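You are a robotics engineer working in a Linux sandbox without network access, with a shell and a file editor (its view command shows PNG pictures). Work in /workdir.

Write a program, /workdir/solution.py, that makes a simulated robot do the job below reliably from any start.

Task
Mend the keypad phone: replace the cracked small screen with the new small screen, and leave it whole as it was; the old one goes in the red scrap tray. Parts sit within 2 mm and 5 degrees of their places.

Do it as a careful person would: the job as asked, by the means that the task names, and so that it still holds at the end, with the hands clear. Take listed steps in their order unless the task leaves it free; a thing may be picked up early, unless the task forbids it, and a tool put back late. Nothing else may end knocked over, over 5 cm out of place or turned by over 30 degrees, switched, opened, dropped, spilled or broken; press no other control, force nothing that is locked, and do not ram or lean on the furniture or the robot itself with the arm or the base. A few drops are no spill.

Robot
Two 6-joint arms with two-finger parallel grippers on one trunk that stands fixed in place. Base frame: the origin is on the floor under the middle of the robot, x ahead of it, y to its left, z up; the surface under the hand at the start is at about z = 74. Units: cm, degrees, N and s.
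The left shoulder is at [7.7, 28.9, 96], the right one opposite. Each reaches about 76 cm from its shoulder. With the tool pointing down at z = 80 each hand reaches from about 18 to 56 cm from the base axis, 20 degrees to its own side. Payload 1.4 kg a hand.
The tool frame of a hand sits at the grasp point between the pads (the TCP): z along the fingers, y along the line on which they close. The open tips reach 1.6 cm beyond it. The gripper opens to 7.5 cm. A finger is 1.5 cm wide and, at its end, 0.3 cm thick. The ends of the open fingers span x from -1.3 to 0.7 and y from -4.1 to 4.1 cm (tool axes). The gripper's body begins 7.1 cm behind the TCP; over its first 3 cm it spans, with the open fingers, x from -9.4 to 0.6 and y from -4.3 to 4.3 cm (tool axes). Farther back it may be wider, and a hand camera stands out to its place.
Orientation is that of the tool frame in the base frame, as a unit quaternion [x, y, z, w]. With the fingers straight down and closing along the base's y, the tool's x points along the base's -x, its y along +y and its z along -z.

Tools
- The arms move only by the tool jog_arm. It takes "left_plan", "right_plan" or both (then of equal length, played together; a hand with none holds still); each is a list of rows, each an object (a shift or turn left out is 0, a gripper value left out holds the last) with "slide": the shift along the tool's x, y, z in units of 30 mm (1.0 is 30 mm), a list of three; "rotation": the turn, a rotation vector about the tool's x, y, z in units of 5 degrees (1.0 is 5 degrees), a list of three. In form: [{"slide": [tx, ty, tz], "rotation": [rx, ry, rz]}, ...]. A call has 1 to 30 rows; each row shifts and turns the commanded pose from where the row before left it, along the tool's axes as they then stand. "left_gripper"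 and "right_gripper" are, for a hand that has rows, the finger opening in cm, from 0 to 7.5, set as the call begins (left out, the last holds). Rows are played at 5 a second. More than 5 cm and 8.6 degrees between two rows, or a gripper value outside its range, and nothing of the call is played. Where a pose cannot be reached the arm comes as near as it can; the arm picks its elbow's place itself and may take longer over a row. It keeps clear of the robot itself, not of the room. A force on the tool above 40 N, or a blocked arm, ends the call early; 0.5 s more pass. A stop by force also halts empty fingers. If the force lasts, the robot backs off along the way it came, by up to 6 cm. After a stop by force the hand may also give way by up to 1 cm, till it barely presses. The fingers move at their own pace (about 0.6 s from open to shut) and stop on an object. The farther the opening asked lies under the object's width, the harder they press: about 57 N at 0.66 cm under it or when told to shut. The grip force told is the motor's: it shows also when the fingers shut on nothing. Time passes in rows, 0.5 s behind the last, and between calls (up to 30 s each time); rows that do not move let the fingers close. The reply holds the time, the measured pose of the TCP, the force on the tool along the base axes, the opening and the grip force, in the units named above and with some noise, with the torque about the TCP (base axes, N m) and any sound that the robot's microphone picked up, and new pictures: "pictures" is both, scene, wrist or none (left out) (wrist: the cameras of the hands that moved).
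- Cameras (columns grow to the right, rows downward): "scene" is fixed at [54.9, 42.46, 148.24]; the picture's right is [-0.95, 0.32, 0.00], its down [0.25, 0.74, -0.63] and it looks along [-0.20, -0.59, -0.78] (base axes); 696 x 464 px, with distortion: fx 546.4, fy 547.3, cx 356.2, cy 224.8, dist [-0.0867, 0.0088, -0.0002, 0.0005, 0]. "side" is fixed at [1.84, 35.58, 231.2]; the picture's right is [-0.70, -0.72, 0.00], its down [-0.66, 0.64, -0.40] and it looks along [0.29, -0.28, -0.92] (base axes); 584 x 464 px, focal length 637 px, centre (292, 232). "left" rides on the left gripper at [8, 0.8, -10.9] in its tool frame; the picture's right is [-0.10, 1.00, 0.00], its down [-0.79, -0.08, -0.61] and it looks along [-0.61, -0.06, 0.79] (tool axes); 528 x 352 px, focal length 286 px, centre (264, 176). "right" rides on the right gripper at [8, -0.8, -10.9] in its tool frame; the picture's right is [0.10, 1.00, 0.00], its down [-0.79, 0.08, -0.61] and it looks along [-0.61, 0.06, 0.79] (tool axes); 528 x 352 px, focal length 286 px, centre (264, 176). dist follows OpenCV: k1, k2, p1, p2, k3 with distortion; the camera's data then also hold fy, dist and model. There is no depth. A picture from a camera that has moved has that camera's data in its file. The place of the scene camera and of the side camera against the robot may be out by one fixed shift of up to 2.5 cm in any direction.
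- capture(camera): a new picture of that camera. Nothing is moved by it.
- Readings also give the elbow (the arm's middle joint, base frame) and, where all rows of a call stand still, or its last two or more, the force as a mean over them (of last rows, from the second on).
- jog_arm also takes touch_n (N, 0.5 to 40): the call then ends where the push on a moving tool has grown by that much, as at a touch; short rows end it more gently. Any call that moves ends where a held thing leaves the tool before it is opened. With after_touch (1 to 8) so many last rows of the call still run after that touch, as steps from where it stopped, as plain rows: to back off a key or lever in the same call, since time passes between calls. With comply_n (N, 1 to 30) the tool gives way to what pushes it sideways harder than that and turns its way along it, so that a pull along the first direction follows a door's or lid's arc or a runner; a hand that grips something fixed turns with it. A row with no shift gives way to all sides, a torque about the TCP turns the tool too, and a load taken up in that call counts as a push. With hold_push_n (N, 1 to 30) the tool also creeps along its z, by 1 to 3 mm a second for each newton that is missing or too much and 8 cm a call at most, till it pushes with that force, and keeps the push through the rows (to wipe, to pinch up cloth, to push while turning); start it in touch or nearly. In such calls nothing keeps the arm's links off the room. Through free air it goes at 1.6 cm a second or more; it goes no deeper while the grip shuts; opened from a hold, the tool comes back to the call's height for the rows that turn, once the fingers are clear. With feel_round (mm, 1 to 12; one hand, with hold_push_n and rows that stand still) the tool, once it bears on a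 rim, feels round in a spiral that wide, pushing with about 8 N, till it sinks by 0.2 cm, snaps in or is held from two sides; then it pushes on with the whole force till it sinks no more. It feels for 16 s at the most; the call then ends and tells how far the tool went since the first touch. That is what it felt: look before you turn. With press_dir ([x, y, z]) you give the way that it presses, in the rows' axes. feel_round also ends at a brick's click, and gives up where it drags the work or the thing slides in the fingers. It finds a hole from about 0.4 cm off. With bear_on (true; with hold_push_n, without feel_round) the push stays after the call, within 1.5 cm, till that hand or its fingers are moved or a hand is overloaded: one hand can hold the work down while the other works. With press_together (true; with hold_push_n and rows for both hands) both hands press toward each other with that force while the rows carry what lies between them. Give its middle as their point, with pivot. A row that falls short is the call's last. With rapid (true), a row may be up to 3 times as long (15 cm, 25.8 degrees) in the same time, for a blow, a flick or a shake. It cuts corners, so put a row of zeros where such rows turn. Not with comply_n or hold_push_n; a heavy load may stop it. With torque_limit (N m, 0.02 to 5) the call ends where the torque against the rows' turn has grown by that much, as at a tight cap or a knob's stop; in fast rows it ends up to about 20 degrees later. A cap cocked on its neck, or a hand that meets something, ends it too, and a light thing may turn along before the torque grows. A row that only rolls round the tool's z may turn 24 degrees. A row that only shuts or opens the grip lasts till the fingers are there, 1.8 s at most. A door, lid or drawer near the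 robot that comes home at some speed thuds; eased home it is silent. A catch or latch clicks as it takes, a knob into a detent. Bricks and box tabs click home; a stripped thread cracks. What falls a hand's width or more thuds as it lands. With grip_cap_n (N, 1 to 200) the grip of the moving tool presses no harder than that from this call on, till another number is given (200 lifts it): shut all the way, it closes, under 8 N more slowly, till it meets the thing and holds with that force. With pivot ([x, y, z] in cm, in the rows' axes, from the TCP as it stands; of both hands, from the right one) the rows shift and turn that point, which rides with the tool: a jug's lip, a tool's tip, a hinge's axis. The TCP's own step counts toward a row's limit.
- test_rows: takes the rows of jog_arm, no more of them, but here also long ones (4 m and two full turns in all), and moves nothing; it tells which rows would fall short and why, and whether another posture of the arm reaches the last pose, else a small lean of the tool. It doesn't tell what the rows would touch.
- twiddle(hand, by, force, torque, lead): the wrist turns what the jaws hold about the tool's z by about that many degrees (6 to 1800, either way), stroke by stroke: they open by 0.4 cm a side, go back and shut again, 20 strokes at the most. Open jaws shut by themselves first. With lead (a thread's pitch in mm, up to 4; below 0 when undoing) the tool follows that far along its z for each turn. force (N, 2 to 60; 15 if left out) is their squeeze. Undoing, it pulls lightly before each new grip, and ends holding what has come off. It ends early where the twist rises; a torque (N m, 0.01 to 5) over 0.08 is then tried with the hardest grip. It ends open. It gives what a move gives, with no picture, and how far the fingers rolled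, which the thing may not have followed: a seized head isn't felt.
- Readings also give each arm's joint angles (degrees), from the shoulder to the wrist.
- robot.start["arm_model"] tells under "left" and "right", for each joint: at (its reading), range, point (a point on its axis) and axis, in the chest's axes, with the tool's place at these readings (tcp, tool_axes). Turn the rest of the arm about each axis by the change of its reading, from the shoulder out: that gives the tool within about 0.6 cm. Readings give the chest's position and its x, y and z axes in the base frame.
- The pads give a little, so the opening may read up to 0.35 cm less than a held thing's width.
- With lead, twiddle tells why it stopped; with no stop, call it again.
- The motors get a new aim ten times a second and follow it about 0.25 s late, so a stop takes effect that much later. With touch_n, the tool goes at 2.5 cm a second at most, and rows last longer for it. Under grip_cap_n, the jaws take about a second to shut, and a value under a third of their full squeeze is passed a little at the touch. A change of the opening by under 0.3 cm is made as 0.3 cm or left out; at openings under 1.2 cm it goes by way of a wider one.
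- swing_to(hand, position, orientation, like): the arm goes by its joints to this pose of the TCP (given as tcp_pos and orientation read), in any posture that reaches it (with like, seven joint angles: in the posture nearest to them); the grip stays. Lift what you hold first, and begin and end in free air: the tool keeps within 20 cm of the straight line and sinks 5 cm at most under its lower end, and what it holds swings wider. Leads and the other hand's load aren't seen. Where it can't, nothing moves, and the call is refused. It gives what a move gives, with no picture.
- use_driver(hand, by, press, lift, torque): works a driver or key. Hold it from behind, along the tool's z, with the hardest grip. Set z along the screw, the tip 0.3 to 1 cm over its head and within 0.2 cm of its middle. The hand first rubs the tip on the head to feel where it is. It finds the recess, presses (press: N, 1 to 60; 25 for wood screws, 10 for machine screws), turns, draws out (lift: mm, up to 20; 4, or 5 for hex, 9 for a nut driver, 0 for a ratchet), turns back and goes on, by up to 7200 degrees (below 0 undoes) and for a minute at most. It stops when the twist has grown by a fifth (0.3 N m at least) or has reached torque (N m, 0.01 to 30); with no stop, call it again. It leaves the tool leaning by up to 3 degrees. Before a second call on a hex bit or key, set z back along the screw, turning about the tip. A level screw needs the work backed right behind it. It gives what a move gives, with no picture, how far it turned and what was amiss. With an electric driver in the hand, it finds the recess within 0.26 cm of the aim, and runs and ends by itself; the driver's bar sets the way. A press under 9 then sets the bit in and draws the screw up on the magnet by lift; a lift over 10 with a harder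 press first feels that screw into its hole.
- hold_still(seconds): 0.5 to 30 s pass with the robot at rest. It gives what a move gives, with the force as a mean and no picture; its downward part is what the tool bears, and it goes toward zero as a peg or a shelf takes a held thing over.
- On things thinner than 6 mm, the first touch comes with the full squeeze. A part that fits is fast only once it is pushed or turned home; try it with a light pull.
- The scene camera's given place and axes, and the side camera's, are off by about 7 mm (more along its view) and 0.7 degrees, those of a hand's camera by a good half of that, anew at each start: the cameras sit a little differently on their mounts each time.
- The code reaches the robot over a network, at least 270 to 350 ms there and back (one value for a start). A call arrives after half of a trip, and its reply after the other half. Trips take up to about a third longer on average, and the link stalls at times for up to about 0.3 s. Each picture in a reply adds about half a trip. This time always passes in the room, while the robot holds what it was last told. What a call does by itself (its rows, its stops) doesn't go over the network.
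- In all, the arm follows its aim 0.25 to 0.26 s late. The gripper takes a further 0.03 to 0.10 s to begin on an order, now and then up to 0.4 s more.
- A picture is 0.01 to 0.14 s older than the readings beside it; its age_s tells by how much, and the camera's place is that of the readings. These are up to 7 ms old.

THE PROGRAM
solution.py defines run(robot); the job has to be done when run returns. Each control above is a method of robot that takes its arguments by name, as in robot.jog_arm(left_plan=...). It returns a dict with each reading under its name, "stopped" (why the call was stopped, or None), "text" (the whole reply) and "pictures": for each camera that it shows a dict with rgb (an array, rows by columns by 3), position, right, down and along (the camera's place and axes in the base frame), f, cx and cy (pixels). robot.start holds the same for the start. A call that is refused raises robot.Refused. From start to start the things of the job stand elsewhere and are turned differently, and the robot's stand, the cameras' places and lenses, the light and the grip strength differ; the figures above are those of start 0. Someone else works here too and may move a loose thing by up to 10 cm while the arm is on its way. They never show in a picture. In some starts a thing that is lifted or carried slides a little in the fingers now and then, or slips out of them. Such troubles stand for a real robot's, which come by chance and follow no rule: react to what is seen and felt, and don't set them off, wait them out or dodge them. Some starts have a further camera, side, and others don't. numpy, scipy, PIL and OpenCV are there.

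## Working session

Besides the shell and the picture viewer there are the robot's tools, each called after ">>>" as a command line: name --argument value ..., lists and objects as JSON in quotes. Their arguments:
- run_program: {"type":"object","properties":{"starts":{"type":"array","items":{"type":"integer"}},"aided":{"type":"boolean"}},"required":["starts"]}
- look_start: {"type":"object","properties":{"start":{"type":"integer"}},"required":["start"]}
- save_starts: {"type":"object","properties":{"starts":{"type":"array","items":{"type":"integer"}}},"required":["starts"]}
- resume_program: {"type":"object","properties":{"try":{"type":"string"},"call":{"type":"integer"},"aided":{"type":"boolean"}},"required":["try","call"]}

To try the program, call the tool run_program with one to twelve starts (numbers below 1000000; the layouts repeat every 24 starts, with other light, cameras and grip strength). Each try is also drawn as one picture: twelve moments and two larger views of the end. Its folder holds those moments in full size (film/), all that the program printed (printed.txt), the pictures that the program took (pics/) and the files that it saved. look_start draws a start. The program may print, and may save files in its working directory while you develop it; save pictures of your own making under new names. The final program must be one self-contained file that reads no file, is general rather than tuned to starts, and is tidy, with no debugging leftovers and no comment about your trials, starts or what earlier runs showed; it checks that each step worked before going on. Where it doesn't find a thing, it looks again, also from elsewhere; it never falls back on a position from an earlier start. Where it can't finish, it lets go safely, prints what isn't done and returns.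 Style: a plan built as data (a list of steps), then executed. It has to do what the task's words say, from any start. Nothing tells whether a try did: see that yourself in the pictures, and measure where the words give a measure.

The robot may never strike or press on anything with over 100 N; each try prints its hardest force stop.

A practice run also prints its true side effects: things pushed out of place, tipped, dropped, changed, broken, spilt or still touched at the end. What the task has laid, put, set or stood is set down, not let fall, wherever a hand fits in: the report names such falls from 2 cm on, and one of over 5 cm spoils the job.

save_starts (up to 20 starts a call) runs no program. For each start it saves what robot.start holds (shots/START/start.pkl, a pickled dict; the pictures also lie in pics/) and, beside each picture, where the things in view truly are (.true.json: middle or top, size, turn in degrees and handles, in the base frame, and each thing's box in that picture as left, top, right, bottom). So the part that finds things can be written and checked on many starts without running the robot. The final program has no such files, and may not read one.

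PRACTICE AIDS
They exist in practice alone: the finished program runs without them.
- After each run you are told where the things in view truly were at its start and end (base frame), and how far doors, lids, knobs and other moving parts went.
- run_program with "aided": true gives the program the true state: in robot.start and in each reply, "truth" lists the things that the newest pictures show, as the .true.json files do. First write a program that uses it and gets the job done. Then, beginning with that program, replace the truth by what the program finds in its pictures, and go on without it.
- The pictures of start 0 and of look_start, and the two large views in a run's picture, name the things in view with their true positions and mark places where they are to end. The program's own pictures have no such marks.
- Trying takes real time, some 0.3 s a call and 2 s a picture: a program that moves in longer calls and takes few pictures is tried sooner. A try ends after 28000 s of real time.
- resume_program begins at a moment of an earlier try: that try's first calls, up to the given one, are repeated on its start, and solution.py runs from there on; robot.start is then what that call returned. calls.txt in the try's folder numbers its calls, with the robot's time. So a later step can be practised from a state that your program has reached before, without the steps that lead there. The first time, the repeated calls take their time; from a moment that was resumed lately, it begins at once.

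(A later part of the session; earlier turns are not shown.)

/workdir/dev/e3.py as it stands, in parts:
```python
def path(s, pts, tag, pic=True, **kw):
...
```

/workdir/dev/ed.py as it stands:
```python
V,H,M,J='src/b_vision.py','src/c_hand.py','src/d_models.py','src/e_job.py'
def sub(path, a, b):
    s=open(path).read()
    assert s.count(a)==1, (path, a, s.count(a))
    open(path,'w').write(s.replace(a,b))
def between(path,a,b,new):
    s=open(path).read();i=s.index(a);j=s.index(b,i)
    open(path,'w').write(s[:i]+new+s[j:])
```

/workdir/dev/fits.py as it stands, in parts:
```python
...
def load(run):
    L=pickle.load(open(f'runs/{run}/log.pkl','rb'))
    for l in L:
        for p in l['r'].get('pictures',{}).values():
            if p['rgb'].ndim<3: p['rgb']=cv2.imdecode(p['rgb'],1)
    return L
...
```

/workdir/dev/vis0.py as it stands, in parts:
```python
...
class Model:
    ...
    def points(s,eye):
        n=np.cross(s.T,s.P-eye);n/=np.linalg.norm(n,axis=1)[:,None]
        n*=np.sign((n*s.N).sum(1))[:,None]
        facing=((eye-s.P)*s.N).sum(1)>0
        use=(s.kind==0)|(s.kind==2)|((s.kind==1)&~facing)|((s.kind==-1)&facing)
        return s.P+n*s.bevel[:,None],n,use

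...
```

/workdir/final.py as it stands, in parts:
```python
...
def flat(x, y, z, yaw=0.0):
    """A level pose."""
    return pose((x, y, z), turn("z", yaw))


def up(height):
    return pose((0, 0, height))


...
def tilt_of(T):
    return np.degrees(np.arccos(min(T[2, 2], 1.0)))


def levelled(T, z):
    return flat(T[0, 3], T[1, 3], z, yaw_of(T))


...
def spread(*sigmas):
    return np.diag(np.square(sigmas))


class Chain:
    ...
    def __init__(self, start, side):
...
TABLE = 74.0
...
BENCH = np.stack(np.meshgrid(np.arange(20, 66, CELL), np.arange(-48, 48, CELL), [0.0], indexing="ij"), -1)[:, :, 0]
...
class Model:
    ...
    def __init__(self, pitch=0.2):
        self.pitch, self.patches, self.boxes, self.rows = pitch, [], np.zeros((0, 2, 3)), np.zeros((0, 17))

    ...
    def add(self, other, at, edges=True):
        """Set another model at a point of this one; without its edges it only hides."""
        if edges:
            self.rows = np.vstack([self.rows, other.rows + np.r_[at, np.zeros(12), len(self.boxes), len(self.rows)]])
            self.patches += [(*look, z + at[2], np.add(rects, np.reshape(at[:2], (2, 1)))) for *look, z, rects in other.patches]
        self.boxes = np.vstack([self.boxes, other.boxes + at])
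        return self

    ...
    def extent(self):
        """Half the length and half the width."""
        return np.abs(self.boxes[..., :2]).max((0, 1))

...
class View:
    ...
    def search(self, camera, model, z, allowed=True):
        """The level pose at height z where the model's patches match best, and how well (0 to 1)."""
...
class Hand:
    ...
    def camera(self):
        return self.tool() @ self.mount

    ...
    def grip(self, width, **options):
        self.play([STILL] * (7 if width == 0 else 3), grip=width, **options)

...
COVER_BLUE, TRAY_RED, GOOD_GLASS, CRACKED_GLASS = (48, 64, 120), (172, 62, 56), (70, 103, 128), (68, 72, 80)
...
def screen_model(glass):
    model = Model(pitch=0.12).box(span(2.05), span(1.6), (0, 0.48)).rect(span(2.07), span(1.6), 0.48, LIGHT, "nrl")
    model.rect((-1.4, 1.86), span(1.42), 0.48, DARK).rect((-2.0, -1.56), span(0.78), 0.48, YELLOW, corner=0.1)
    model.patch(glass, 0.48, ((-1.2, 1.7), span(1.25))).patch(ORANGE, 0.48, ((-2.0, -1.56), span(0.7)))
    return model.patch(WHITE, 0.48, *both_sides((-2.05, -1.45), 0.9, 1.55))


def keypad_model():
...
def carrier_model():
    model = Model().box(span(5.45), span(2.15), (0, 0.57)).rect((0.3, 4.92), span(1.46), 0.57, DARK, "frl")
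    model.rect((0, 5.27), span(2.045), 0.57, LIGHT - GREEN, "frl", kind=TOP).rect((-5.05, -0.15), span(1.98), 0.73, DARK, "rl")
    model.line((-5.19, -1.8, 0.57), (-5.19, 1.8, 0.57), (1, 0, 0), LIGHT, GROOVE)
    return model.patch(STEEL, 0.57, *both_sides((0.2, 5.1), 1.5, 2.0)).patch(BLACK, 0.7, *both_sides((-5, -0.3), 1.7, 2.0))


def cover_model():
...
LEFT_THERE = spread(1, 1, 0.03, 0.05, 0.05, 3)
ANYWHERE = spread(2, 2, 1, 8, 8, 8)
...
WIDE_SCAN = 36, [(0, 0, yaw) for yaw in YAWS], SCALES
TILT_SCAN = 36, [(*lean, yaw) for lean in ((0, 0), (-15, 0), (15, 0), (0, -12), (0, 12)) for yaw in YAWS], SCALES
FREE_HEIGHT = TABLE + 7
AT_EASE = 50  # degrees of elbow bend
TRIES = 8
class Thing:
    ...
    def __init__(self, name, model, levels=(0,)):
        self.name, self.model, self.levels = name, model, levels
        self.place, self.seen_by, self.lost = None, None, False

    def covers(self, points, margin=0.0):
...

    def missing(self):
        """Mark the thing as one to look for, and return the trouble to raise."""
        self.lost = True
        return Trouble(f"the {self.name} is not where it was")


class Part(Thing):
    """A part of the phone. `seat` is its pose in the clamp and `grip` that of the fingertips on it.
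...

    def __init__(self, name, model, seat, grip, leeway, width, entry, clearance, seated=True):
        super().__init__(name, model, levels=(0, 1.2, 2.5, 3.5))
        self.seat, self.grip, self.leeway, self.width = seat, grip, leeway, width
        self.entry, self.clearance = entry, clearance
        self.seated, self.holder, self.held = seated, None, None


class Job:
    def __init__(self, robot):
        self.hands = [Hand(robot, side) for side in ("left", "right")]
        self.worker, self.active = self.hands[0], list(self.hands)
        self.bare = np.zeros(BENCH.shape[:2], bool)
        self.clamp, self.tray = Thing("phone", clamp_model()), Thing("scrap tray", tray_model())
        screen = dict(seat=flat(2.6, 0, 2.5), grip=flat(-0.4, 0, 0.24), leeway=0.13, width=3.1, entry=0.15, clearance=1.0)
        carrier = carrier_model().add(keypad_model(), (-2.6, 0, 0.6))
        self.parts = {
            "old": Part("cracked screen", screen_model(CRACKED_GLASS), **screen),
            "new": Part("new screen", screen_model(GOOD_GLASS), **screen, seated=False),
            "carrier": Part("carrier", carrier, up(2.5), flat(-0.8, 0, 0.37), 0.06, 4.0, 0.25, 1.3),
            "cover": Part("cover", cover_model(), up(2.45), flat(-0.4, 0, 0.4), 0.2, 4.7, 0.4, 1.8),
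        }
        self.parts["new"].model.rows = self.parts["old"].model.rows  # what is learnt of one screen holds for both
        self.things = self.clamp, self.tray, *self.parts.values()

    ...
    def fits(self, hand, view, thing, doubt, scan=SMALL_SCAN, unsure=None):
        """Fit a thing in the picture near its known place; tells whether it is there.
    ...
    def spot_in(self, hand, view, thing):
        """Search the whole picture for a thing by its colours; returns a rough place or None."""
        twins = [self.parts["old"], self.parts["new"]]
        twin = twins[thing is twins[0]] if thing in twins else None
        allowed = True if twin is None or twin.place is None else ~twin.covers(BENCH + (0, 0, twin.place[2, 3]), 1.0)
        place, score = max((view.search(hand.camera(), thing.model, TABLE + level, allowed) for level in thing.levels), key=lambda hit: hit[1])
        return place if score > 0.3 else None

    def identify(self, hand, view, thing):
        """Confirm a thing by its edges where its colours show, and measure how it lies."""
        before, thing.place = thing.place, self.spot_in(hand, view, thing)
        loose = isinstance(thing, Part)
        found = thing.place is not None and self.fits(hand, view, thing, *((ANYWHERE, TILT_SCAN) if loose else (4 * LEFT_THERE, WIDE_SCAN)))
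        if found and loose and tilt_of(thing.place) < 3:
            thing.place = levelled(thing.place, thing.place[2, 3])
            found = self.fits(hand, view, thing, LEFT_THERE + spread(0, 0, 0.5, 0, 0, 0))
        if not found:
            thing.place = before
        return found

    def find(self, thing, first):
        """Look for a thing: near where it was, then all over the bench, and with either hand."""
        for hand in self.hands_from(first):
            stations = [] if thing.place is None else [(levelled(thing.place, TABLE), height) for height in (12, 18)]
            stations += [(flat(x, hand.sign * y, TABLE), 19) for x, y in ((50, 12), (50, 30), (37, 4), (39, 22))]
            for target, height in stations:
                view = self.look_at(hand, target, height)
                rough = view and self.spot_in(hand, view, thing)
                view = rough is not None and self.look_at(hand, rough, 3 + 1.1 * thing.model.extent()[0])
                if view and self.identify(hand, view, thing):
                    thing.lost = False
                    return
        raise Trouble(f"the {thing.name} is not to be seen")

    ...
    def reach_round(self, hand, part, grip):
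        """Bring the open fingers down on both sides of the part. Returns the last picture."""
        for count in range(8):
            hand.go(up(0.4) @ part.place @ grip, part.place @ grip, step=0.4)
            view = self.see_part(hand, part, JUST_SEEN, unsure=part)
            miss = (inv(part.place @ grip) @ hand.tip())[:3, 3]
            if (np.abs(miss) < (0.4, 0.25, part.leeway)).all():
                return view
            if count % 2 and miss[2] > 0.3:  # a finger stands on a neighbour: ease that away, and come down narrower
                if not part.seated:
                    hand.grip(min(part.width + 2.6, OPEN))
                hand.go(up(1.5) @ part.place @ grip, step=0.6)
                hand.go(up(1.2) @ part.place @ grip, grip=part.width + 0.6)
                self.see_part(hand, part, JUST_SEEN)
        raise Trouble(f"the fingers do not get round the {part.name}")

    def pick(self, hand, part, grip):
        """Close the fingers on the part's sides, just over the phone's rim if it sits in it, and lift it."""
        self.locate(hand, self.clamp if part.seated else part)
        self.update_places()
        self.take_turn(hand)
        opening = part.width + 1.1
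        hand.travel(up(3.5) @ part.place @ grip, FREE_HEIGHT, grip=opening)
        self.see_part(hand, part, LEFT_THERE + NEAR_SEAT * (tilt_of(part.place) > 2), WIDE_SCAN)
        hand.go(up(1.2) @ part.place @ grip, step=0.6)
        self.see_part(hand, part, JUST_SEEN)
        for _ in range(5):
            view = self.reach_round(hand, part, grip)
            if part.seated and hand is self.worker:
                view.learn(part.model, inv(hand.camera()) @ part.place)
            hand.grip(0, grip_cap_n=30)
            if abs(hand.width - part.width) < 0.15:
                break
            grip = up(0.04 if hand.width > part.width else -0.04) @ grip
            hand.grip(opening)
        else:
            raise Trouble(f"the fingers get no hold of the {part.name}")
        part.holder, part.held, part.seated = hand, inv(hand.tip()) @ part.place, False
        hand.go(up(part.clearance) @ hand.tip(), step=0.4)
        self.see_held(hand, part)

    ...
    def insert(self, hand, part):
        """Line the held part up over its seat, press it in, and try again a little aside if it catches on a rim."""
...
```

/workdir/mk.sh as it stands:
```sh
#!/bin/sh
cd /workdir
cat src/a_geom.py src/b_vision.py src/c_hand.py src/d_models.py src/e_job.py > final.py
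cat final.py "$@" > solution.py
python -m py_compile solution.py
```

View /workdir/pics/b.png

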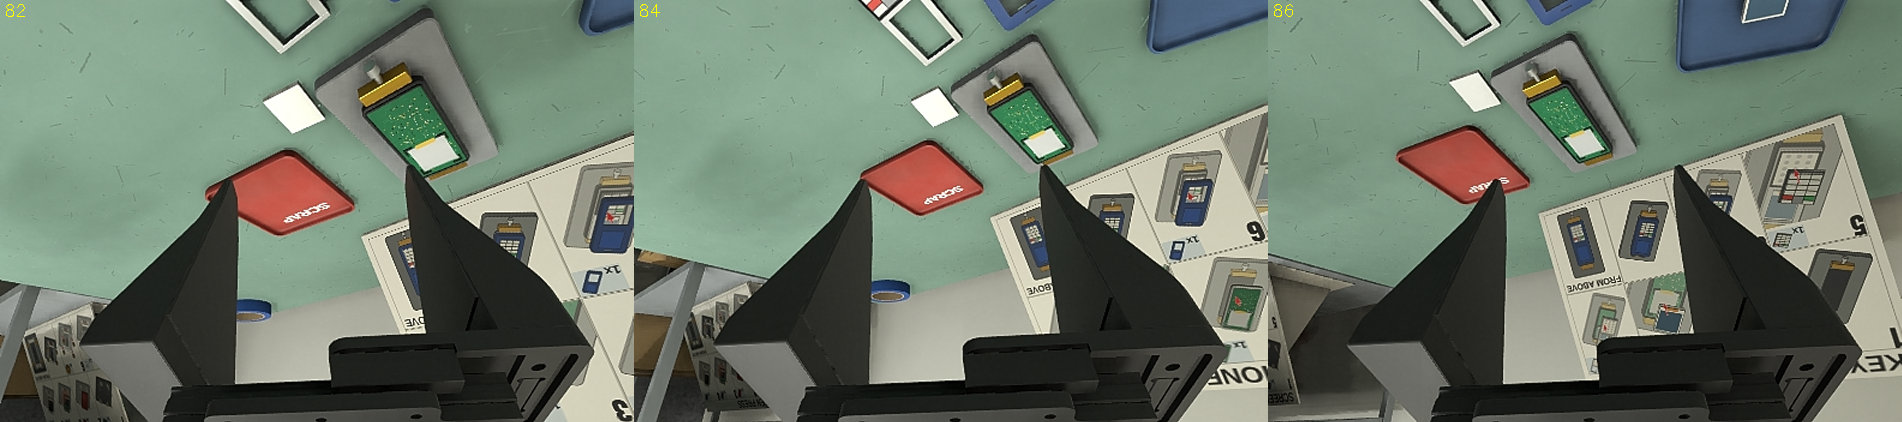

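```bash
cd /workdir && cat > dev/slide.py <<'E'
import re,glob,sys
import numpy as np
np.set_printoptions(precision=2,suppress=True)
n=0
for f in sorted(sum((glob.glob('runs/%s_start*/trace.txt'%p) for p in sys.argv[1:]),[])):
    prev=None
    for t in open(f):
        if '== pick' in t: prev=None; n+=1
        m=re.match(r'#(\d+) held ([a-z ]+) ([\d.]+) (NONE)? ?\[([^\]]*)\] w ([\d.]+)',t)
        if m:
            v=np.array(list(map(float,m.group(5).split())))
            if prev is not None and (np.abs(v-prev[0])[:3].max()>0.09 or np.abs(v-prev[0])[3:].max()>1.5):
                print(f[5:-10],m.group(1),m.group(2),m.group(3),prev[1],v-prev[0],m.group(6))
            prev=v,m.group(1)
print(n,'picks')
E
python dev/slide.py 015 016 017 018 019
```

```text
015_start23 58 carrier 0.33 56 [-0.03  0.   -0.05 -0.04 -3.87  0.  ] 3.99
015_start23 118 new screen 0.81 115 [ 0.41  0.   -0.03 -0.39  4.99 -0.48] 3.1
015_start23 287 new screen 0.36 285 [-0.01  0.01  0.02  0.47 -2.61  0.44] 3.09
015_start23 311 new screen 0.30 309 [ 0.01  0.    0.    0.31 -2.78  0.04] 3.09
015_start4 266 carrier 0.39 263 [ 0.03  0.01 -0.09  0.25 -3.78  0.02] 3.99
015_start5 183 cover 0.98 181 [ 0.    0.    0.    0.   -2.36 -0.03] 4.69
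019_start24 94 carrier 0.36 92 [ 0.01  0.01 -0.09 -0.04 -4.46  0.21] 3.98
019_start25 175 carrier 0.35 173 [ 0.01  0.   -0.06  0.12 -1.87 -0.03] 4.0
296 picks
```

```bash
cd /workdir && python - <<'E'
import pickle
for run,k in (('011_start23',46),('016_start11',141),('019_start24',76)):
    L=pickle.load(open(f'runs/{run}/log.pkl','rb'))
    for l in L[k-3:k+1]:
        r=l['r']; side='left' if 'left_plan' in l['kw'] or l['kw'].get('camera')=='left' else 'right'
        print(run,l['call'],r.get('clock'),r.get(side+'_tcp_pos'),r.get(side+'_width'),r.get(side+'_grasp_force'),len(l['kw'].get(side+'_plan',[])),[t[:60] for t in r['text'].split('\n') if not t.startswith(('left_','right_','chest','clock'))])
E
sed -n '/^#11[0-9] /p' runs/015_start23/trace.txt | cut -c1-180; grep -n "grip_cap" -r dev/*.py | head
```

```text
011_start23 capture None None None None 0 ['taken']
011_start23 jog_arm 75.2 [50.5, 3.92, 78.5] 3.99 30.2 7 ["left joints allow a turn about the tool's z of: [150.0, -90."]
011_start23 jog_arm 78.3 [50.46, 3.92, 79.64] 0.0 11.7 4 ["left joints allow a turn about the tool's z of: [150.0, -90.", 'stopped in row 4 (left hand): the held thing left the tool; ']
016_start11 jog_arm 226.8 [44.34, -31.9, 77.25] 3.98 30.8 4 ["right joints allow a turn about the tool's z of: [120.0, -12"]
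016_start11 capture None None None None 0 ['taken']
016_start11 jog_arm 229.7 [46.5, -22.2, 79.98] 2.0 0.0 14 ["right joints allow a turn about the tool's z of: [110.0, -13", 'stopped in row 8 (right hand): the held thing left the tool;']
016_start11 jog_arm 231.4 [46.49, -22.15, 79.96] 0.0 37.6 4 ["right joints allow a turn about the tool's z of: [110.0, -13"]
019_start24 jog_arm 122.6 [50.36, -5.09, 80.29] 3.98 27.1 4 ["right joints allow a turn about the tool's z of: [90.0, -150"]
019_start24 capture None None None None 0 ['taken']
019_start24 jog_arm 125.3 [43.58, -7.11, 80.38] 2.0 0.1 5 ["right joints allow a turn about the tool's z of: [80.0, -150", 'stopped in row 5 (right hand): the held thing left the tool;']
019_start24 jog_arm 127.0 [43.6, -7.08, 80.42] 0.0 34.1 4 ["right joints allow a turn about the tool's z of: [80.0, -150"]
#110 see new screen 0.96 tip [ 0.17 -0.07  1.27 -0.09 -0.01  0.18] at [49.58 19.63 74.92 -0.    0.   24.85] true [48.8, 19.7, 75.3] 26.0 0
#112 see new screen 0.80 tip [-0.01 -0.04  0.13  0.08  0.2  -0.08] at [49.59 19.63 74.92 -0.    0.   24.87] true [48.8, 19.7, 75.3] 26.0 0
#113 grip 3.1 27.4
#115 held new screen 0.24  [-0.27  0.01  0.1   1.11 -5.11  1.11] w 3.1 true [49.0, 19.8, 76.3] 26.0 0
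#115 == insert left new screen
#115 !!TROUBLE the left hand cannot reach there
#116 free [36.25  0.5 ]
#116 == set_down left new screen 
#118 held new screen 0.81  [ 0.14  0.01  0.07  0.72 -0.12  0.63] w 3.1 true [36.1, 0.7, 75.8] 0.0 5
#119    TEXT ['stopped in row 10 (left hand): the force on the tool changed by as much as was asked; the '] [1.2, -1.1, -0.5]
dev/x1.py:14:        v = h.wait(7, grip=0, grip_cap_n=30, look=True); h.sight(v, M, W, spread(*[1e-3] * 6)); show(h, W, 'grip')
dev/x2.py:14:        v = h.wait(7, grip=0, grip_cap_n=30, look=True); h.sight(v, M, W, spread(*[1e-3] * 6)); show(h, W, 'grip')
dev/x2.py:22:        v = h.wait(7, grip=0, grip_cap_n=30, look=True); h.sight(v, C, W, spread(*[1e-3] * 6)); show(h, W, 'grip')
dev/x3.py:34:    v = h.wait(7, grip=0, grip_cap_n=30, look=True)
```

```bash
cd /workdir && cat > dev/replay.py <<'E'
import pickle,sys,json
run,a,b,cap=sys.argv[1],int(sys.argv[2]),int(sys.argv[3]),float(sys.argv[4])
L=pickle.load(open(f'runs/{run}/log.pkl','rb'))
calls=[(l['call'],json.loads(json.dumps(l['kw'],default=float))) for l in L[a:b]]
for c,k in calls:
    if 'grip_cap_n' in k: k['grip_cap_n']=cap
open('solution.py','w').write('CALLS=%r\n'%calls+'''
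def run(robot):
    for c,k in CALLS:
        r=getattr(robot,c)(**k)
        s='left' if 'left_plan' in k else 'right'
        if c!='capture': print(r['clock'],r[s+'_tcp_pos'],r[s+'_width'],r[s+'_grasp_force'],r['stopped'])
''')
E
python dev/replay.py 019_start24 72 76 30; sed -n 70,77p runs/019_start24/calls.txt | cut -c1-150
```

```text
70 116.0 s capture
71 117.6 s jog_arm
72 117.9 s capture
73 121.0 s jog_arm
74 122.6 s jog_arm
75 122.9 s capture
76 125.3 s jog_arm
77 127.0 s jog_arm
```

>>> resume_program --try "019_start24" --call 72

```text
start 24: the program ran to its end; ended at 126 s after 4 calls; force stops 0; side effects: none; picture: runs/020_start24/film.png
truly, at the start (base frame, cm): new small screen middle [45.9, 14.4, 75.3], turned -119.0 degrees; steel carrier middle [51.0, -6.0, 76.9], turned -90.0 degrees; keypad middle [48.4, -6.0, 77.4], turned -90.0 degrees; keypad phone body middle [51.0, -6.0, 76.3], turned -90.0 degrees; blue phone cover middle [51.0, -6.0, 77.0], turned -90.0 degrees; cracked small screen middle [53.6, -6.0, 76.8], turned -90.0 degrees; red scrap tray top [51.7, -27.1, 74.4], turned -114.0 degrees; red scrap tray middle [51.7, -27.1, 74.5], turned -114.0 degrees; phone clamp middle [51.0, -6.0, 75.2], turned -90.0 degrees; blue parts tray middle [45.9, 14.4, 74.5], turned -119.0 degrees
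truly, at the end (base frame, cm): new small screen middle [45.9, 14.4, 75.3], turned -119.0 degrees; steel carrier middle [43.5, -8.8, 76.3], turned -89.0 degrees; keypad middle [40.9, -8.8, 75.9], turned -89.0 degrees; keypad phone body middle [51.0, -6.0, 76.3], turned -90.0 degrees; blue phone cover middle [36.2, -17.8, 74.5], turned -89.0 degrees; cracked small screen middle [53.6, -6.0, 76.8], turned -90.0 degrees; red scrap tray top [51.7, -27.1, 74.4], turned -114.0 degrees; phone clamp middle [51.0, -6.0, 75.2], turned -90.0 degrees; red scrap tray middle [51.7, -27.1, 74.5], turned -114.0 degrees; blue parts tray middle [45.9, 14.4, 74.5], turned -119.0 degrees; keypad phone leaflet middle [75.8, -4.4, 87.3], turned -93.0 degrees
120.9 [50.36, -5.09, 79.26] 3.98 27.2 None
122.5 [50.36, -5.1, 80.22] 3.98 26.8 None
125.8 [43.57, -7.13, 80.48] 0.47 0.1 stopped in row 5 (right hand): the held thing left the tool; the commanded pose is now the measured one
```

```bash
cd /workdir && python dev/replay.py 019_start24 72 76 200
```

```text
(no output)
```

>>> resume_program --try "019_start24" --call 72

```text
start 24: the program ran to its end; ended at 125 s after 4 calls; force stops 0; side effects: kp carrier is still touched; picture: runs/021_start24/film.png
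truly, at the start (base frame, cm): new small screen middle [45.9, 14.4, 75.3], turned -119.0 degrees; steel carrier middle [51.0, -6.0, 76.9], turned -90.0 degrees; keypad middle [48.4, -6.0, 77.4], turned -90.0 degrees; keypad phone body middle [51.0, -6.0, 76.3], turned -90.0 degrees; blue phone cover middle [51.0, -6.0, 77.0], turned -90.0 degrees; cracked small screen middle [53.6, -6.0, 76.8], turned -90.0 degrees; red scrap tray top [51.7, -27.1, 74.4], turned -114.0 degrees; red scrap tray middle [51.7, -27.1, 74.5], turned -114.0 degrees; phone clamp middle [51.0, -6.0, 75.2], turned -90.0 degrees; blue parts tray middle [45.9, 14.4, 74.5], turned -119.0 degrees
truly, at the end (base frame, cm): new small screen middle [45.9, 14.4, 75.3], turned -119.0 degrees; steel carrier middle [44.3, -8.1, 78.0], turned -90.0 degrees; keypad middle [41.7, -8.1, 78.6], turned -90.0 degrees; keypad phone body middle [51.0, -6.0, 76.3], turned -90.0 degrees; blue phone cover middle [36.2, -17.8, 74.5], turned -89.0 degrees; cracked small screen middle [53.6, -6.0, 76.8], turned -90.0 degrees; red scrap tray top [51.7, -27.1, 74.4], turned -114.0 degrees; phone clamp middle [51.0, -6.0, 75.2], turned -90.0 degrees; red scrap tray middle [51.7, -27.1, 74.5], turned -114.0 degrees; blue parts tray middle [45.9, 14.4, 74.5], turned -119.0 degrees; keypad phone leaflet middle [75.8, -4.4, 87.3], turned -93.0 degrees
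120.5 [50.36, -5.1, 79.26] 3.95 56.8 None
122.2 [50.36, -5.11, 80.28] 3.95 57.2 None
124.5 [43.51, -7.09, 80.35] 3.95 57.4 None
```

```bash
cd /workdir && sed -n 1,75p runs/019_start24/trace.txt | cut -c1-150 | grep -v "see phone\|spot "; python - <<'E'
import pickle,numpy as np
L=pickle.load(open('runs/019_start24/log.pkl','rb'))
print(np.round([r['slide'] for r in L[75]['kw']['right_plan']],2))
E
```

```text
#0 calibrate left 0.95
#0 calibrate right 0.95
#0 == find phone left
#5 == find new screen left
#9 see new screen 1.00 tip [-0.91 -0.01  5.76 -0.15 -0.3   6.88] at [ 46.47  14.26  74.91   0.12   0.52 -28.54] true [45.9, 14.4, 75.3] -29.0 0
#9 see new screen 1.00 tip [-0.91 -0.01  5.77 -0.13 -0.11  6.89] at [ 46.51  14.24  75.01   0.     0.   -28.53] true [45.9, 14.4, 75.3] -29.0 0
#9 == find phone right
#14 == find scrap tray right
#20 see scrap tray 1.00  at [ 52.29 -26.36  74.     0.03   0.02 -25.39] true [51.7, -27.1, 74.5] -24.0 0
#22 free [ 35.5 -14. ]
#22 == pick right cover 
#29 grip 4.71 28.6
#30    TEXT ['heard: pop'] [0.7, -0.3, -0.2]
#31 held cover 0.83  [-0.07 -0.   -0.12  0.07 -0.12 -0.03] w 4.68 true [51.0, -6.0, 78.6] 0.0 0
#31 == set_down right cover 
#34 INJECTED DROP cover 0.52 0.0
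#34 !!TROUBLE dropped
#35 == find cover right
#39 see cover 0.92 tip [ -3.08  -0.    10.47 -15.83   9.48  36.56] at [ 43.42 -10.1   74.34  17.29  -5.38  -8.62] true [42.8, -11.2, 75.3] -7.0 15
#43 free [ 36.5 -17. ]
#43 == pick right cover 
#45 see cover 0.99 tip [ 0.42  1.09  2.99  2.09 -1.98 -0.15] at [ 43.02 -10.16  74.43  15.24  -3.01  -8.04] true [42.8, -11.2, 75.3] -7.0 15
#47 see cover 0.94 tip [ 0.14  0.25  1.2   0.26 -0.17 -0.23] at [ 43.02 -10.16  74.43  15.24  -3.01  -8.05] true [42.8, -11.2, 75.3] -7.0 15
#49 see cover 0.95 tip [-0.03 -0.07  0.04  0.24 -0.02 -0.24] at [ 43.03 -10.15  74.43  15.24  -3.01  -8.04] true [42.8, -11.2, 75.3] -7.0 15
#50 grip 4.71 28.1
#52 held cover 0.82  [ 0.01  0.01  0.06  0.09  0.45 -0.04] w 4.71 true [42.7, -11.3, 77.0] -7.0 16
#52 == set_down right cover 
#54 held cover 0.93  [-0.01 -0.    0.07  0.12  0.48 -0.18] w 4.71 true [36.3, -17.7, 76.5] 1.0 1
#55    TEXT ['stopped in row 11 (right hand): the force on the tool changed by as much as was asked; the'] [0.5, 1.1, 1.2]
#56 held cover 0.96  [ 0.02  0.    0.06  0.14  0.44 -0.16] w 4.71 true [36.2, -17.8, 74.5] 1.0 1
#60 see cover 0.88 tip [-0.   -0.02  3.54 -0.24 -0.63  0.23] at [ 36.58 -16.97  73.89  -0.    -0.01  -0.28] true [36.2, -17.8, 74.5] 1.0 0
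#62 free [35.75 -9.5 ]
#62 == pick right carrier 
#73 grip 3.98 27.1
#75 held carrier 0.73  [-0.1  -0.   -0.02  0.03  0.29  0.14] w 3.98 true [51.0, -6.0, 77.9] 0.0 0
#75 == set_down right carrier 
#76    TEXT ['stopped in row 5 (right hand): the held thing left the tool; the commanded pose is now the'] [-0.6, -1.2, 0.1]
#76 !!TROUBLE the right hand was stopped: stopped in row 5 (right hand): the held thing left the tool; the commanded pose is now the measured one
#77 == find carrier right
#81 see carrier 0.85 tip [-0.22 -1.32  9.02  2.49 18.72 20.19] at [ 43.16  -7.71  75.63   2.63 -18.78  10.43] true [43.0, -8.7, 76.1] 11.0 20
#83 free [36.   -2.25]
#83 == pick right carrier 
#85 see carrier 0.80 tip [0.91 0.09 3.21 0.12 0.68 0.56] at [ 43.1   -7.78  75.64   2.36 -19.07  10.14] true [43.0, -8.7, 76.1] 11.0 20
#87 see carrier 0.79 tip [0.31 0.04 1.17 0.13 0.38 0.05] at [ 43.1   -7.78  75.64   2.36 -19.07  10.14] true [43.0, -8.7, 76.1] 11.0 20
#89 see carrier 0.63 tip [ 0.02  0.08  0.01  0.26 -0.14  0.08] at [ 43.11  -7.79  75.64   2.36 -19.07  10.13] true [43.0, -8.7, 76.1] 11.0 20
#90 grip 3.98 28.2
#92 held carrier 0.74  [ 0.   -0.03  0.07 -0.36  0.31  0.07] w 3.98 true [42.9, -8.7, 77.2] 12.0 19
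#92 == set_down right carrier 
#94 held carrier 0.36  [ 0.01 -0.02 -0.02 -0.4  -4.15  0.28] w 3.98 true [35.9, -3.1, 76.0] 1.0 5
#95    TEXT ['stopped in row 10 (right hand): the force on the tool changed by as much as was asked; the'] [0.6, 0.7, 1.9]
#96 held carrier 0.72  [ 0.02 -0.01  0.   -0.37 -2.68  0.35] w 3.98 true [35.9, -3.0, 74.4] 0.0 0
#100 see carrier 0.76 tip [-0.05 -0.02  3.49  0.2   2.86 -0.37] at [36.18 -2.08 73.98  0.    0.   -0.19] true [35.9, -3.0, 74.4] 0.0 0
#100 == pick right cracked screen 
[[ 0.    0.    0.  ]
 [ 0.3  -0.1  -0.15]
 [ 0.71 -0.24 -0.36]
 [ 0.71 -0.24 -0.36]
 [ 0.3  -0.1  -0.15]]
```

```bash
cd /workdir && cat >> solution.py <<'E'
    import numpy as np
    plan=CALLS[-1][1]['right_plan']
    for n in range(6):
        sg=-1 if n%2==0 else 1
        r=robot.jog_arm(right_plan=[{'slide':[sg*x for x in row['slide']]} for row in plan])
        print(r['clock'],r['right_tcp_pos'],r['right_width'],r['right_grasp_force'],r['stopped'])
E
```

```text
(no output)
```

>>> resume_program --try "019_start24" --call 72

```text
start 24: the program ran to its end; ended at 136 s after 10 calls; force stops 0; side effects: kp carrier is still touched; picture: runs/022_start24/film.png
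truly, at the start (base frame, cm): new small screen middle [45.9, 14.4, 75.3], turned -119.0 degrees; steel carrier middle [51.0, -6.0, 76.9], turned -90.0 degrees; keypad middle [48.4, -6.0, 77.4], turned -90.0 degrees; keypad phone body middle [51.0, -6.0, 76.3], turned -90.0 degrees; blue phone cover middle [51.0, -6.0, 77.0], turned -90.0 degrees; cracked small screen middle [53.6, -6.0, 76.8], turned -90.0 degrees; red scrap tray top [51.7, -27.1, 74.4], turned -114.0 degrees; red scrap tray middle [51.7, -27.1, 74.5], turned -114.0 degrees; phone clamp middle [51.0, -6.0, 75.2], turned -90.0 degrees; blue parts tray middle [45.9, 14.4, 74.5], turned -119.0 degrees
truly, at the end (base frame, cm): new small screen middle [45.9, 14.4, 75.3], turned -119.0 degrees; steel carrier middle [44.3, -8.1, 77.9], turned -90.0 degrees; keypad middle [41.7, -8.1, 78.4], turned -90.0 degrees; keypad phone body middle [51.0, -6.0, 76.3], turned -90.0 degrees; blue phone cover middle [36.2, -17.8, 74.5], turned -89.0 degrees; cracked small screen middle [53.6, -6.0, 76.8], turned -90.0 degrees; red scrap tray top [51.7, -27.1, 74.4], turned -114.0 degrees; phone clamp middle [51.0, -6.0, 75.2], turned -90.0 degrees; red scrap tray middle [51.7, -27.1, 74.5], turned -114.0 degrees; blue parts tray middle [45.9, 14.4, 74.5], turned -119.0 degrees; keypad phone leaflet middle [75.8, -4.4, 87.3], turned -93.0 degrees
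120.5 [50.36, -5.1, 79.26] 3.95 56.8 None
122.2 [50.36, -5.11, 80.28] 3.95 57.2 None
124.5 [43.51, -7.09, 80.35] 3.95 57.4 None
126.3 [50.32, -5.09, 80.54] 3.95 56.8 None
128.1 [43.54, -7.03, 80.25] 3.95 56.7 None
129.9 [50.35, -5.19, 80.54] 3.95 57.2 None
131.8 [43.55, -7.07, 80.35] 3.95 57.1 None
133.6 [50.35, -5.08, 80.53] 3.95 57.4 None
135.4 [43.53, -7.06, 80.28] 3.95 57.0 None
```

```bash
cd /workdir && python - <<'E'
exec(open('dev/ed.py').read())
sub(J,'''    def __init__(self, name, model, seat, grip, leeway, width, entry, clearance, seated=True):
        super().__init__(name, model, levels=(0, 1.2, 2.5, 3.5))
        self.seat, self.grip, self.leeway, self.width = seat, grip, leeway, width
''','''    def __init__(self, name, model, seat, grip, leeway, width, squeeze, entry, clearance, seated=True):
        super().__init__(name, model, levels=(0, 1.2, 2.5, 3.5))
        self.seat, self.grip, self.leeway, self.width, self.squeeze = seat, grip, leeway, width, squeeze
''')
between(J,'        screen = dict(seat=','        self.parts["new"].model.rows','''        screen = dict(seat=flat(2.6, 0, 2.5), grip=flat(-0.4, 0, 0.24), leeway=0.13, width=3.1, squeeze=35, entry=0.15, clearance=1.0)
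        carrier = dict(seat=up(2.5), grip=flat(-0.8, 0, 0.37), leeway=0.06, width=4.0, squeeze=200, entry=0.25, clearance=1.3)
        cover = dict(seat=up(2.45), grip=flat(-0.4, 0, 0.4), leeway=0.2, width=4.7, squeeze=45, entry=0.4, clearance=1.8)
        self.parts = {
            "old": Part("cracked screen", screen_model(CRACKED_GLASS), **screen),
            "new": Part("new screen", screen_model(GOOD_GLASS), **screen, seated=False),
            "carrier": Part("carrier", carrier_model().add(keypad_model(), (-2.6, 0, 0.6)), **carrier),
            "cover": Part("cover", cover_model(), **cover),
        }
''')
sub(J,'hand.grip(0, grip_cap_n=30)','hand.grip(0, grip_cap_n=part.squeeze)')
E
grep -n "spot .* \(new\|cracked\) screen \[" -A1 runs/019_start28/trace.txt | grep -A1 -B1 "see cracked screen 0.[6-9]\|see cracked screen 1" | cut -c1-170 | head -20; grep -n "== pick" -B3 runs/019_start28/trace.txt | tail -8 | cut -c1-170; grep -n "see new screen" runs/019_start28/trace.txt | cut -c1-170
```

```text
72:#103 spot right cracked screen [45.25 33.   74.   -6.  ]
73-#103 see cracked screen 0.60 tip [  3.55 -25.24   9.79  -3.87   1.79  54.58] at [ 44.89  31.79  74.32   4.04  -0.13 -10.35] true [43.7, 2.0, 74.2] 172.0 180
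--
178-#258 see cracked screen 1.00 tip [-0.12 -0.16  3.8   0.07  0.77  0.22] at [35.28 20.85 74.04  0.   -0.    0.19] true [43.7, 2.0, 74.2] 172.0 180
179-#260 free [36.5  0. ]
180:#260 == pick left cracked screen 
--
209-#291 held cracked screen 1.00  [-0.16  0.02  0.11  0.07  0.72 -0.3 ] w 3.1 true [43.7, 2.0, 74.2] 172.0 180
210-#295 see cracked screen 1.00 tip [ 0.22 -0.05  3.49 -0.36 -0.79  0.28] at [35.73 20.67 74.    0.    0.    0.  ] true [43.7, 2.0, 74.2] 172.0 180
211-#297 free [36.5  0. ]
212:#297 == pick left cracked screen 
12:#13 see new screen 1.00 tip [-1.31 -0.31  5.59 -0.51  0.   14.7 ] at [ 46.55  28.71  74.91   0.41   0.56 -16.41] true [46.1, 28.3, 75.3] -15.0 0
13:#13 see new screen 1.00 tip [-1.29 -0.35  5.59 -0.11  0.15 14.8 ] at [ 46.6   28.71  75.04   0.     0.   -16.45] true [46.1, 28.3, 75.3] -15.0 0
```

```bash
cd /workdir && python - <<'E'
exec(open('dev/ed.py').read())
sub(J,'''        self.place, self.seen_by, self.lost = None, None, False
''','''        self.place, self.seen_by, self.twin, self.lost = None, None, None, False
''')
sub(J,'''    def missing(self):''','''    def may_lie_at(self, points):
        """A thing is not sought where its look-alike is known to lie."""
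        if self.twin is None or self.twin.place is None:
            return True
        return norm(points[..., :2] - self.twin.place[:2, 3], axis=-1) > 4.5

    def missing(self):''')
sub(J,'''        self.parts["new"].model.rows = self.parts["old"].model.rows  # what is learnt of one screen holds for both
''','''        old, new = self.parts["old"], self.parts["new"]
        old.twin, new.twin = new, old
        new.model.rows = old.model.rows  # what is learnt of one screen's edges holds for both
''')
between(J,'        twins = [self.parts["old"]','        return place if score','''        hits = (view.search(hand.camera(), thing.model, TABLE + level, thing.may_lie_at(BENCH)) for level in thing.levels)
        place, score = max(hits, key=lambda hit: hit[1])
''')
between(J,'    def identify(self','    def find(self','''    def identify(self, hand, view, thing):
        """Confirm a thing by its edges where its colours show, and measure how it lies."""
        before, thing.place = thing.place, self.spot_in(hand, view, thing)
        loose = isinstance(thing, Part)
        doubt, scan = (ANYWHERE, TILT_SCAN) if loose else (4 * LEFT_THERE, WIDE_SCAN)
        near = thing.place is not None and norm((thing.place - hand.camera())[:3, 3]) < CLEAR_RANGE + thing.model.extent()[0]
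        found = near and self.fits(hand, view, thing, doubt, scan) and thing.may_lie_at(thing.place[:3, 3])
        if found and loose and tilt_of(thing.place) < 3:
            thing.place = levelled(thing.place, thing.place[2, 3])
            found = self.fits(hand, view, thing, LEFT_THERE + spread(0, 0, 0.5, 0, 0, 0))
        if not found:
            thing.place = before
        return found

''')
sub(J,'''FREE_HEIGHT = TABLE + 7
''','''CLEAR_RANGE = 29  # from farther off, one thing is too easily taken for another
FREE_HEIGHT = TABLE + 7
''')
sub(J,'''            if count % 2 and miss[2] > 0.3:''','''            if count % 2 and miss[2] > (0.3 if count == 1 else part.leeway):''')
E
cat > dev/rng.py <<'E'
import sys,glob,re;sys.path.insert(0,'dev')
import pickle,numpy as np,collections
D=collections.defaultdict(list)
for f in sorted(glob.glob('runs/01[789]_start*/trace.txt')):
    T=open(f).read().split('\n'); L=None
    for a,b in zip(T,T[1:]+['']):
        m=re.match(r'#(\d+) spot (\w+) ([a-z ]+) \[([^\]]*)\]',a); n=re.match(r'#(\d+) see ([a-z ]+) ([\d.]+)',b)
        if m and n and m.group(1)==n.group(1) and float(n.group(3))>.55:
            L=L or pickle.load(open(f[:-9]+'log.pkl','rb'))
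            cam=L[int(m.group(1))-1]['r']['pictures'][m.group(2)]['position']
            D[m.group(3)].append(round(float(np.linalg.norm(np.array(list(map(float,m.group(4).split())))[:3]-cam)),1))
for k,v in D.items(): print(k,len(v),sorted(v)[:2],sorted(v)[-6:])
E
python dev/rng.py
```

```text
phone 65 [27.5, 27.6] [51.0, 51.0, 51.0, 51.0, 51.0, 51.1]
new screen 43 [19.3, 19.3] [51.9, 51.9, 53.4, 53.5, 53.5, 53.6]
scrap tray 27 [24.0, 24.2] [25.9, 25.9, 26.0, 26.3, 26.3, 26.5]
cracked screen 35 [18.9, 19.2] [21.7, 21.9, 28.0, 29.8, 36.6, 41.9]
cover 9 [22.4, 24.0] [24.2, 24.3, 24.4, 24.5, 25.6, 25.8]
carrier 14 [23.4, 23.9] [24.4, 24.4, 24.4, 24.5, 25.8, 25.9]
```

```bash
cd /workdir && sed -i "s/^for k,v in D.items.*/for k,v in D.items(): print(k,len(v),sorted(v))/" dev/rng.py && python dev/rng.py | head -2; sed -n 1,14p runs/019_start24/trace.txt | cut -c1-150
```

```text
phone 65 [27.5, 27.6, 27.8, 27.9, 27.9, 27.9, 27.9, 27.9, 27.9, 28.0, 28.0, 28.1, 28.1, 28.1, 28.1, 28.1, 28.1, 28.1, 28.1, 28.1, 28.1, 28.1, 28.1, 28.1, 28.1, 28.2, 28.2, 28.2, 28.2, 28.3, 28.3, 28.3, 28.3, 28.3, 28.4, 28.4, 28.5, 28.5, 28.5, 28.5, 28.6, 28.6, 28.6, 28.7, 28.8, 28.9, 29.0, 29.0, 29.1, 29.2, 29.4, 29.4, 30.2, 30.2, 30.2, 30.2, 32.5, 50.8, 51.0, 51.0, 51.0, 51.0, 51.0, 51.0, 51.1]
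new screen 43 [19.3, 19.3, 19.5, 19.7, 19.9, 20.6, 20.7, 20.8, 20.9, 20.9, 21.0, 21.0, 21.0, 21.1, 21.2, 21.2, 21.2, 21.2, 21.2, 21.2, 21.2, 21.3, 21.3, 21.3, 21.3, 21.3, 21.3, 21.4, 21.4, 21.4, 21.4, 21.4, 21.4, 21.6, 21.7, 51.9, 51.9, 51.9, 51.9, 53.4, 53.5, 53.5, 53.6]
#0 calibrate left 0.95
#0 calibrate right 0.95
#0 == find phone left
#3 spot left phone [51.75 -5.25 74.    0.  ]
#5 spot left phone [51.5  -6.25 74.    0.  ]
#5 see phone 0.91  at [51.35 -6.29 74.    0.01  0.    0.74] 
#5 == find new screen left
#7 spot left new screen [ 46.25  14.5   75.2  -30.  ]
#9 spot left new screen [ 47.  14.  74. -30.]
#9 see new screen 1.00 tip [-0.91 -0.01  5.76 -0.15 -0.3   6.88] at [ 46.47  14.26  74.91   0.12   0.52 -28.54] true [45.9, 14.4, 75.3] -29.0 0
#9 see new screen 1.00 tip [-0.91 -0.01  5.77 -0.13 -0.11  6.89] at [ 46.51  14.24  75.01   0.     0.   -28.53] true [45.9, 14.4, 75.3] -29.0 0
#9 == find phone right
#12 spot right phone [52.25 -4.5  74.    0.  ]
#14 spot right phone [52.25 -4.5  74.    0.  ]
```

```bash
cd /workdir && sed -i "s/^            D\[m.group(3)\].append(\(.*\))$/            d=\1; d>32 and print(f,a,cam)/" dev/rng.py && python dev/rng.py | cut -c1-170
```

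```text
runs/017_start16/trace.txt #3 spot left phone [51.75  4.   74.    0.  ] [ 21.93  15.76 113.45]
runs/017_start16/trace.txt #7 spot left new screen [57.25 23.   74.   18.  ] [ 21.93  15.76 113.45]
runs/017_start16/trace.txt #9 spot left phone [52.  4. 74.  0.] [ 21.93  15.76 113.45]
runs/017_start16/trace.txt #13 spot left new screen [56.25 23.   75.2  18.  ] [ 21.93  15.76 113.45]
runs/017_start16/trace.txt #15 spot left phone [52.  4. 74.  0.] [ 21.93  15.76 113.45]
runs/017_start16/trace.txt #17 spot left new screen [56.25 23.   75.2  18.  ] [ 21.93  15.76 113.45]
runs/017_start16/trace.txt #19 spot left phone [52.  4. 74.  0.] [ 21.93  15.76 113.45]
runs/017_start16/trace.txt #21 spot left new screen [57.25 23.25 74.   18.  ] [ 21.93  15.76 113.45]
runs/017_start16/trace.txt #23 spot left phone [52.  4. 74.  0.] [ 21.93  15.76 113.45]
runs/017_start16/trace.txt #25 spot left new screen [56.25 23.   75.2  18.  ] [ 21.93  15.76 113.45]
runs/017_start16/trace.txt #27 spot left phone [52.  4. 74.  0.] [ 21.93  15.76 113.45]
runs/017_start16/trace.txt #29 spot left new screen [56.25 23.   75.2  18.  ] [ 21.93  15.76 113.45]
runs/017_start16/trace.txt #31 spot left phone [52.  4. 74.  0.] [ 21.93  15.76 113.45]
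runs/017_start16/trace.txt #33 spot left new screen [57.25 23.25 74.   24.  ] [ 21.93  15.76 113.45]
runs/017_start16/trace.txt #35 spot left phone [52.25  4.   74.    0.  ] [ 21.93  15.76 113.45]
runs/017_start16/trace.txt #37 spot left new screen [57.5 23.  74.  12. ] [ 21.93  15.76 113.45]
runs/019_start28/trace.txt #103 spot right cracked screen [45.25 33.   74.   -6.  ] [35.04 -3.8  91.13]
runs/019_start28/trace.txt #231 spot right cracked screen [ 46.   33.   75.2 -18. ] [40.24 -0.61 88.53]
runs/019_start30/trace.txt #18 spot right phone [52.75 17.5  74.   -6.  ] [35.53 -0.73 94.66]
```

```bash
cd /workdir && python - <<'E'
exec(open('dev/ed.py').read())
sub(J,'''        near = thing.place is not None and norm((thing.place - hand.camera())[:3, 3]) < CLEAR_RANGE + thing.model.extent()[0]
''','''        near = thing.place is not None and (not loose or norm((thing.place - hand.camera())[:3, 3]) < CLEAR_RANGE)
''')
sub(J,"CLEAR_RANGE = 29  # from farther off, one thing is","CLEAR_RANGE = 32  # from farther off, one part is")
E
./mk.sh dev/spy.py
```

```text
(no output)
```

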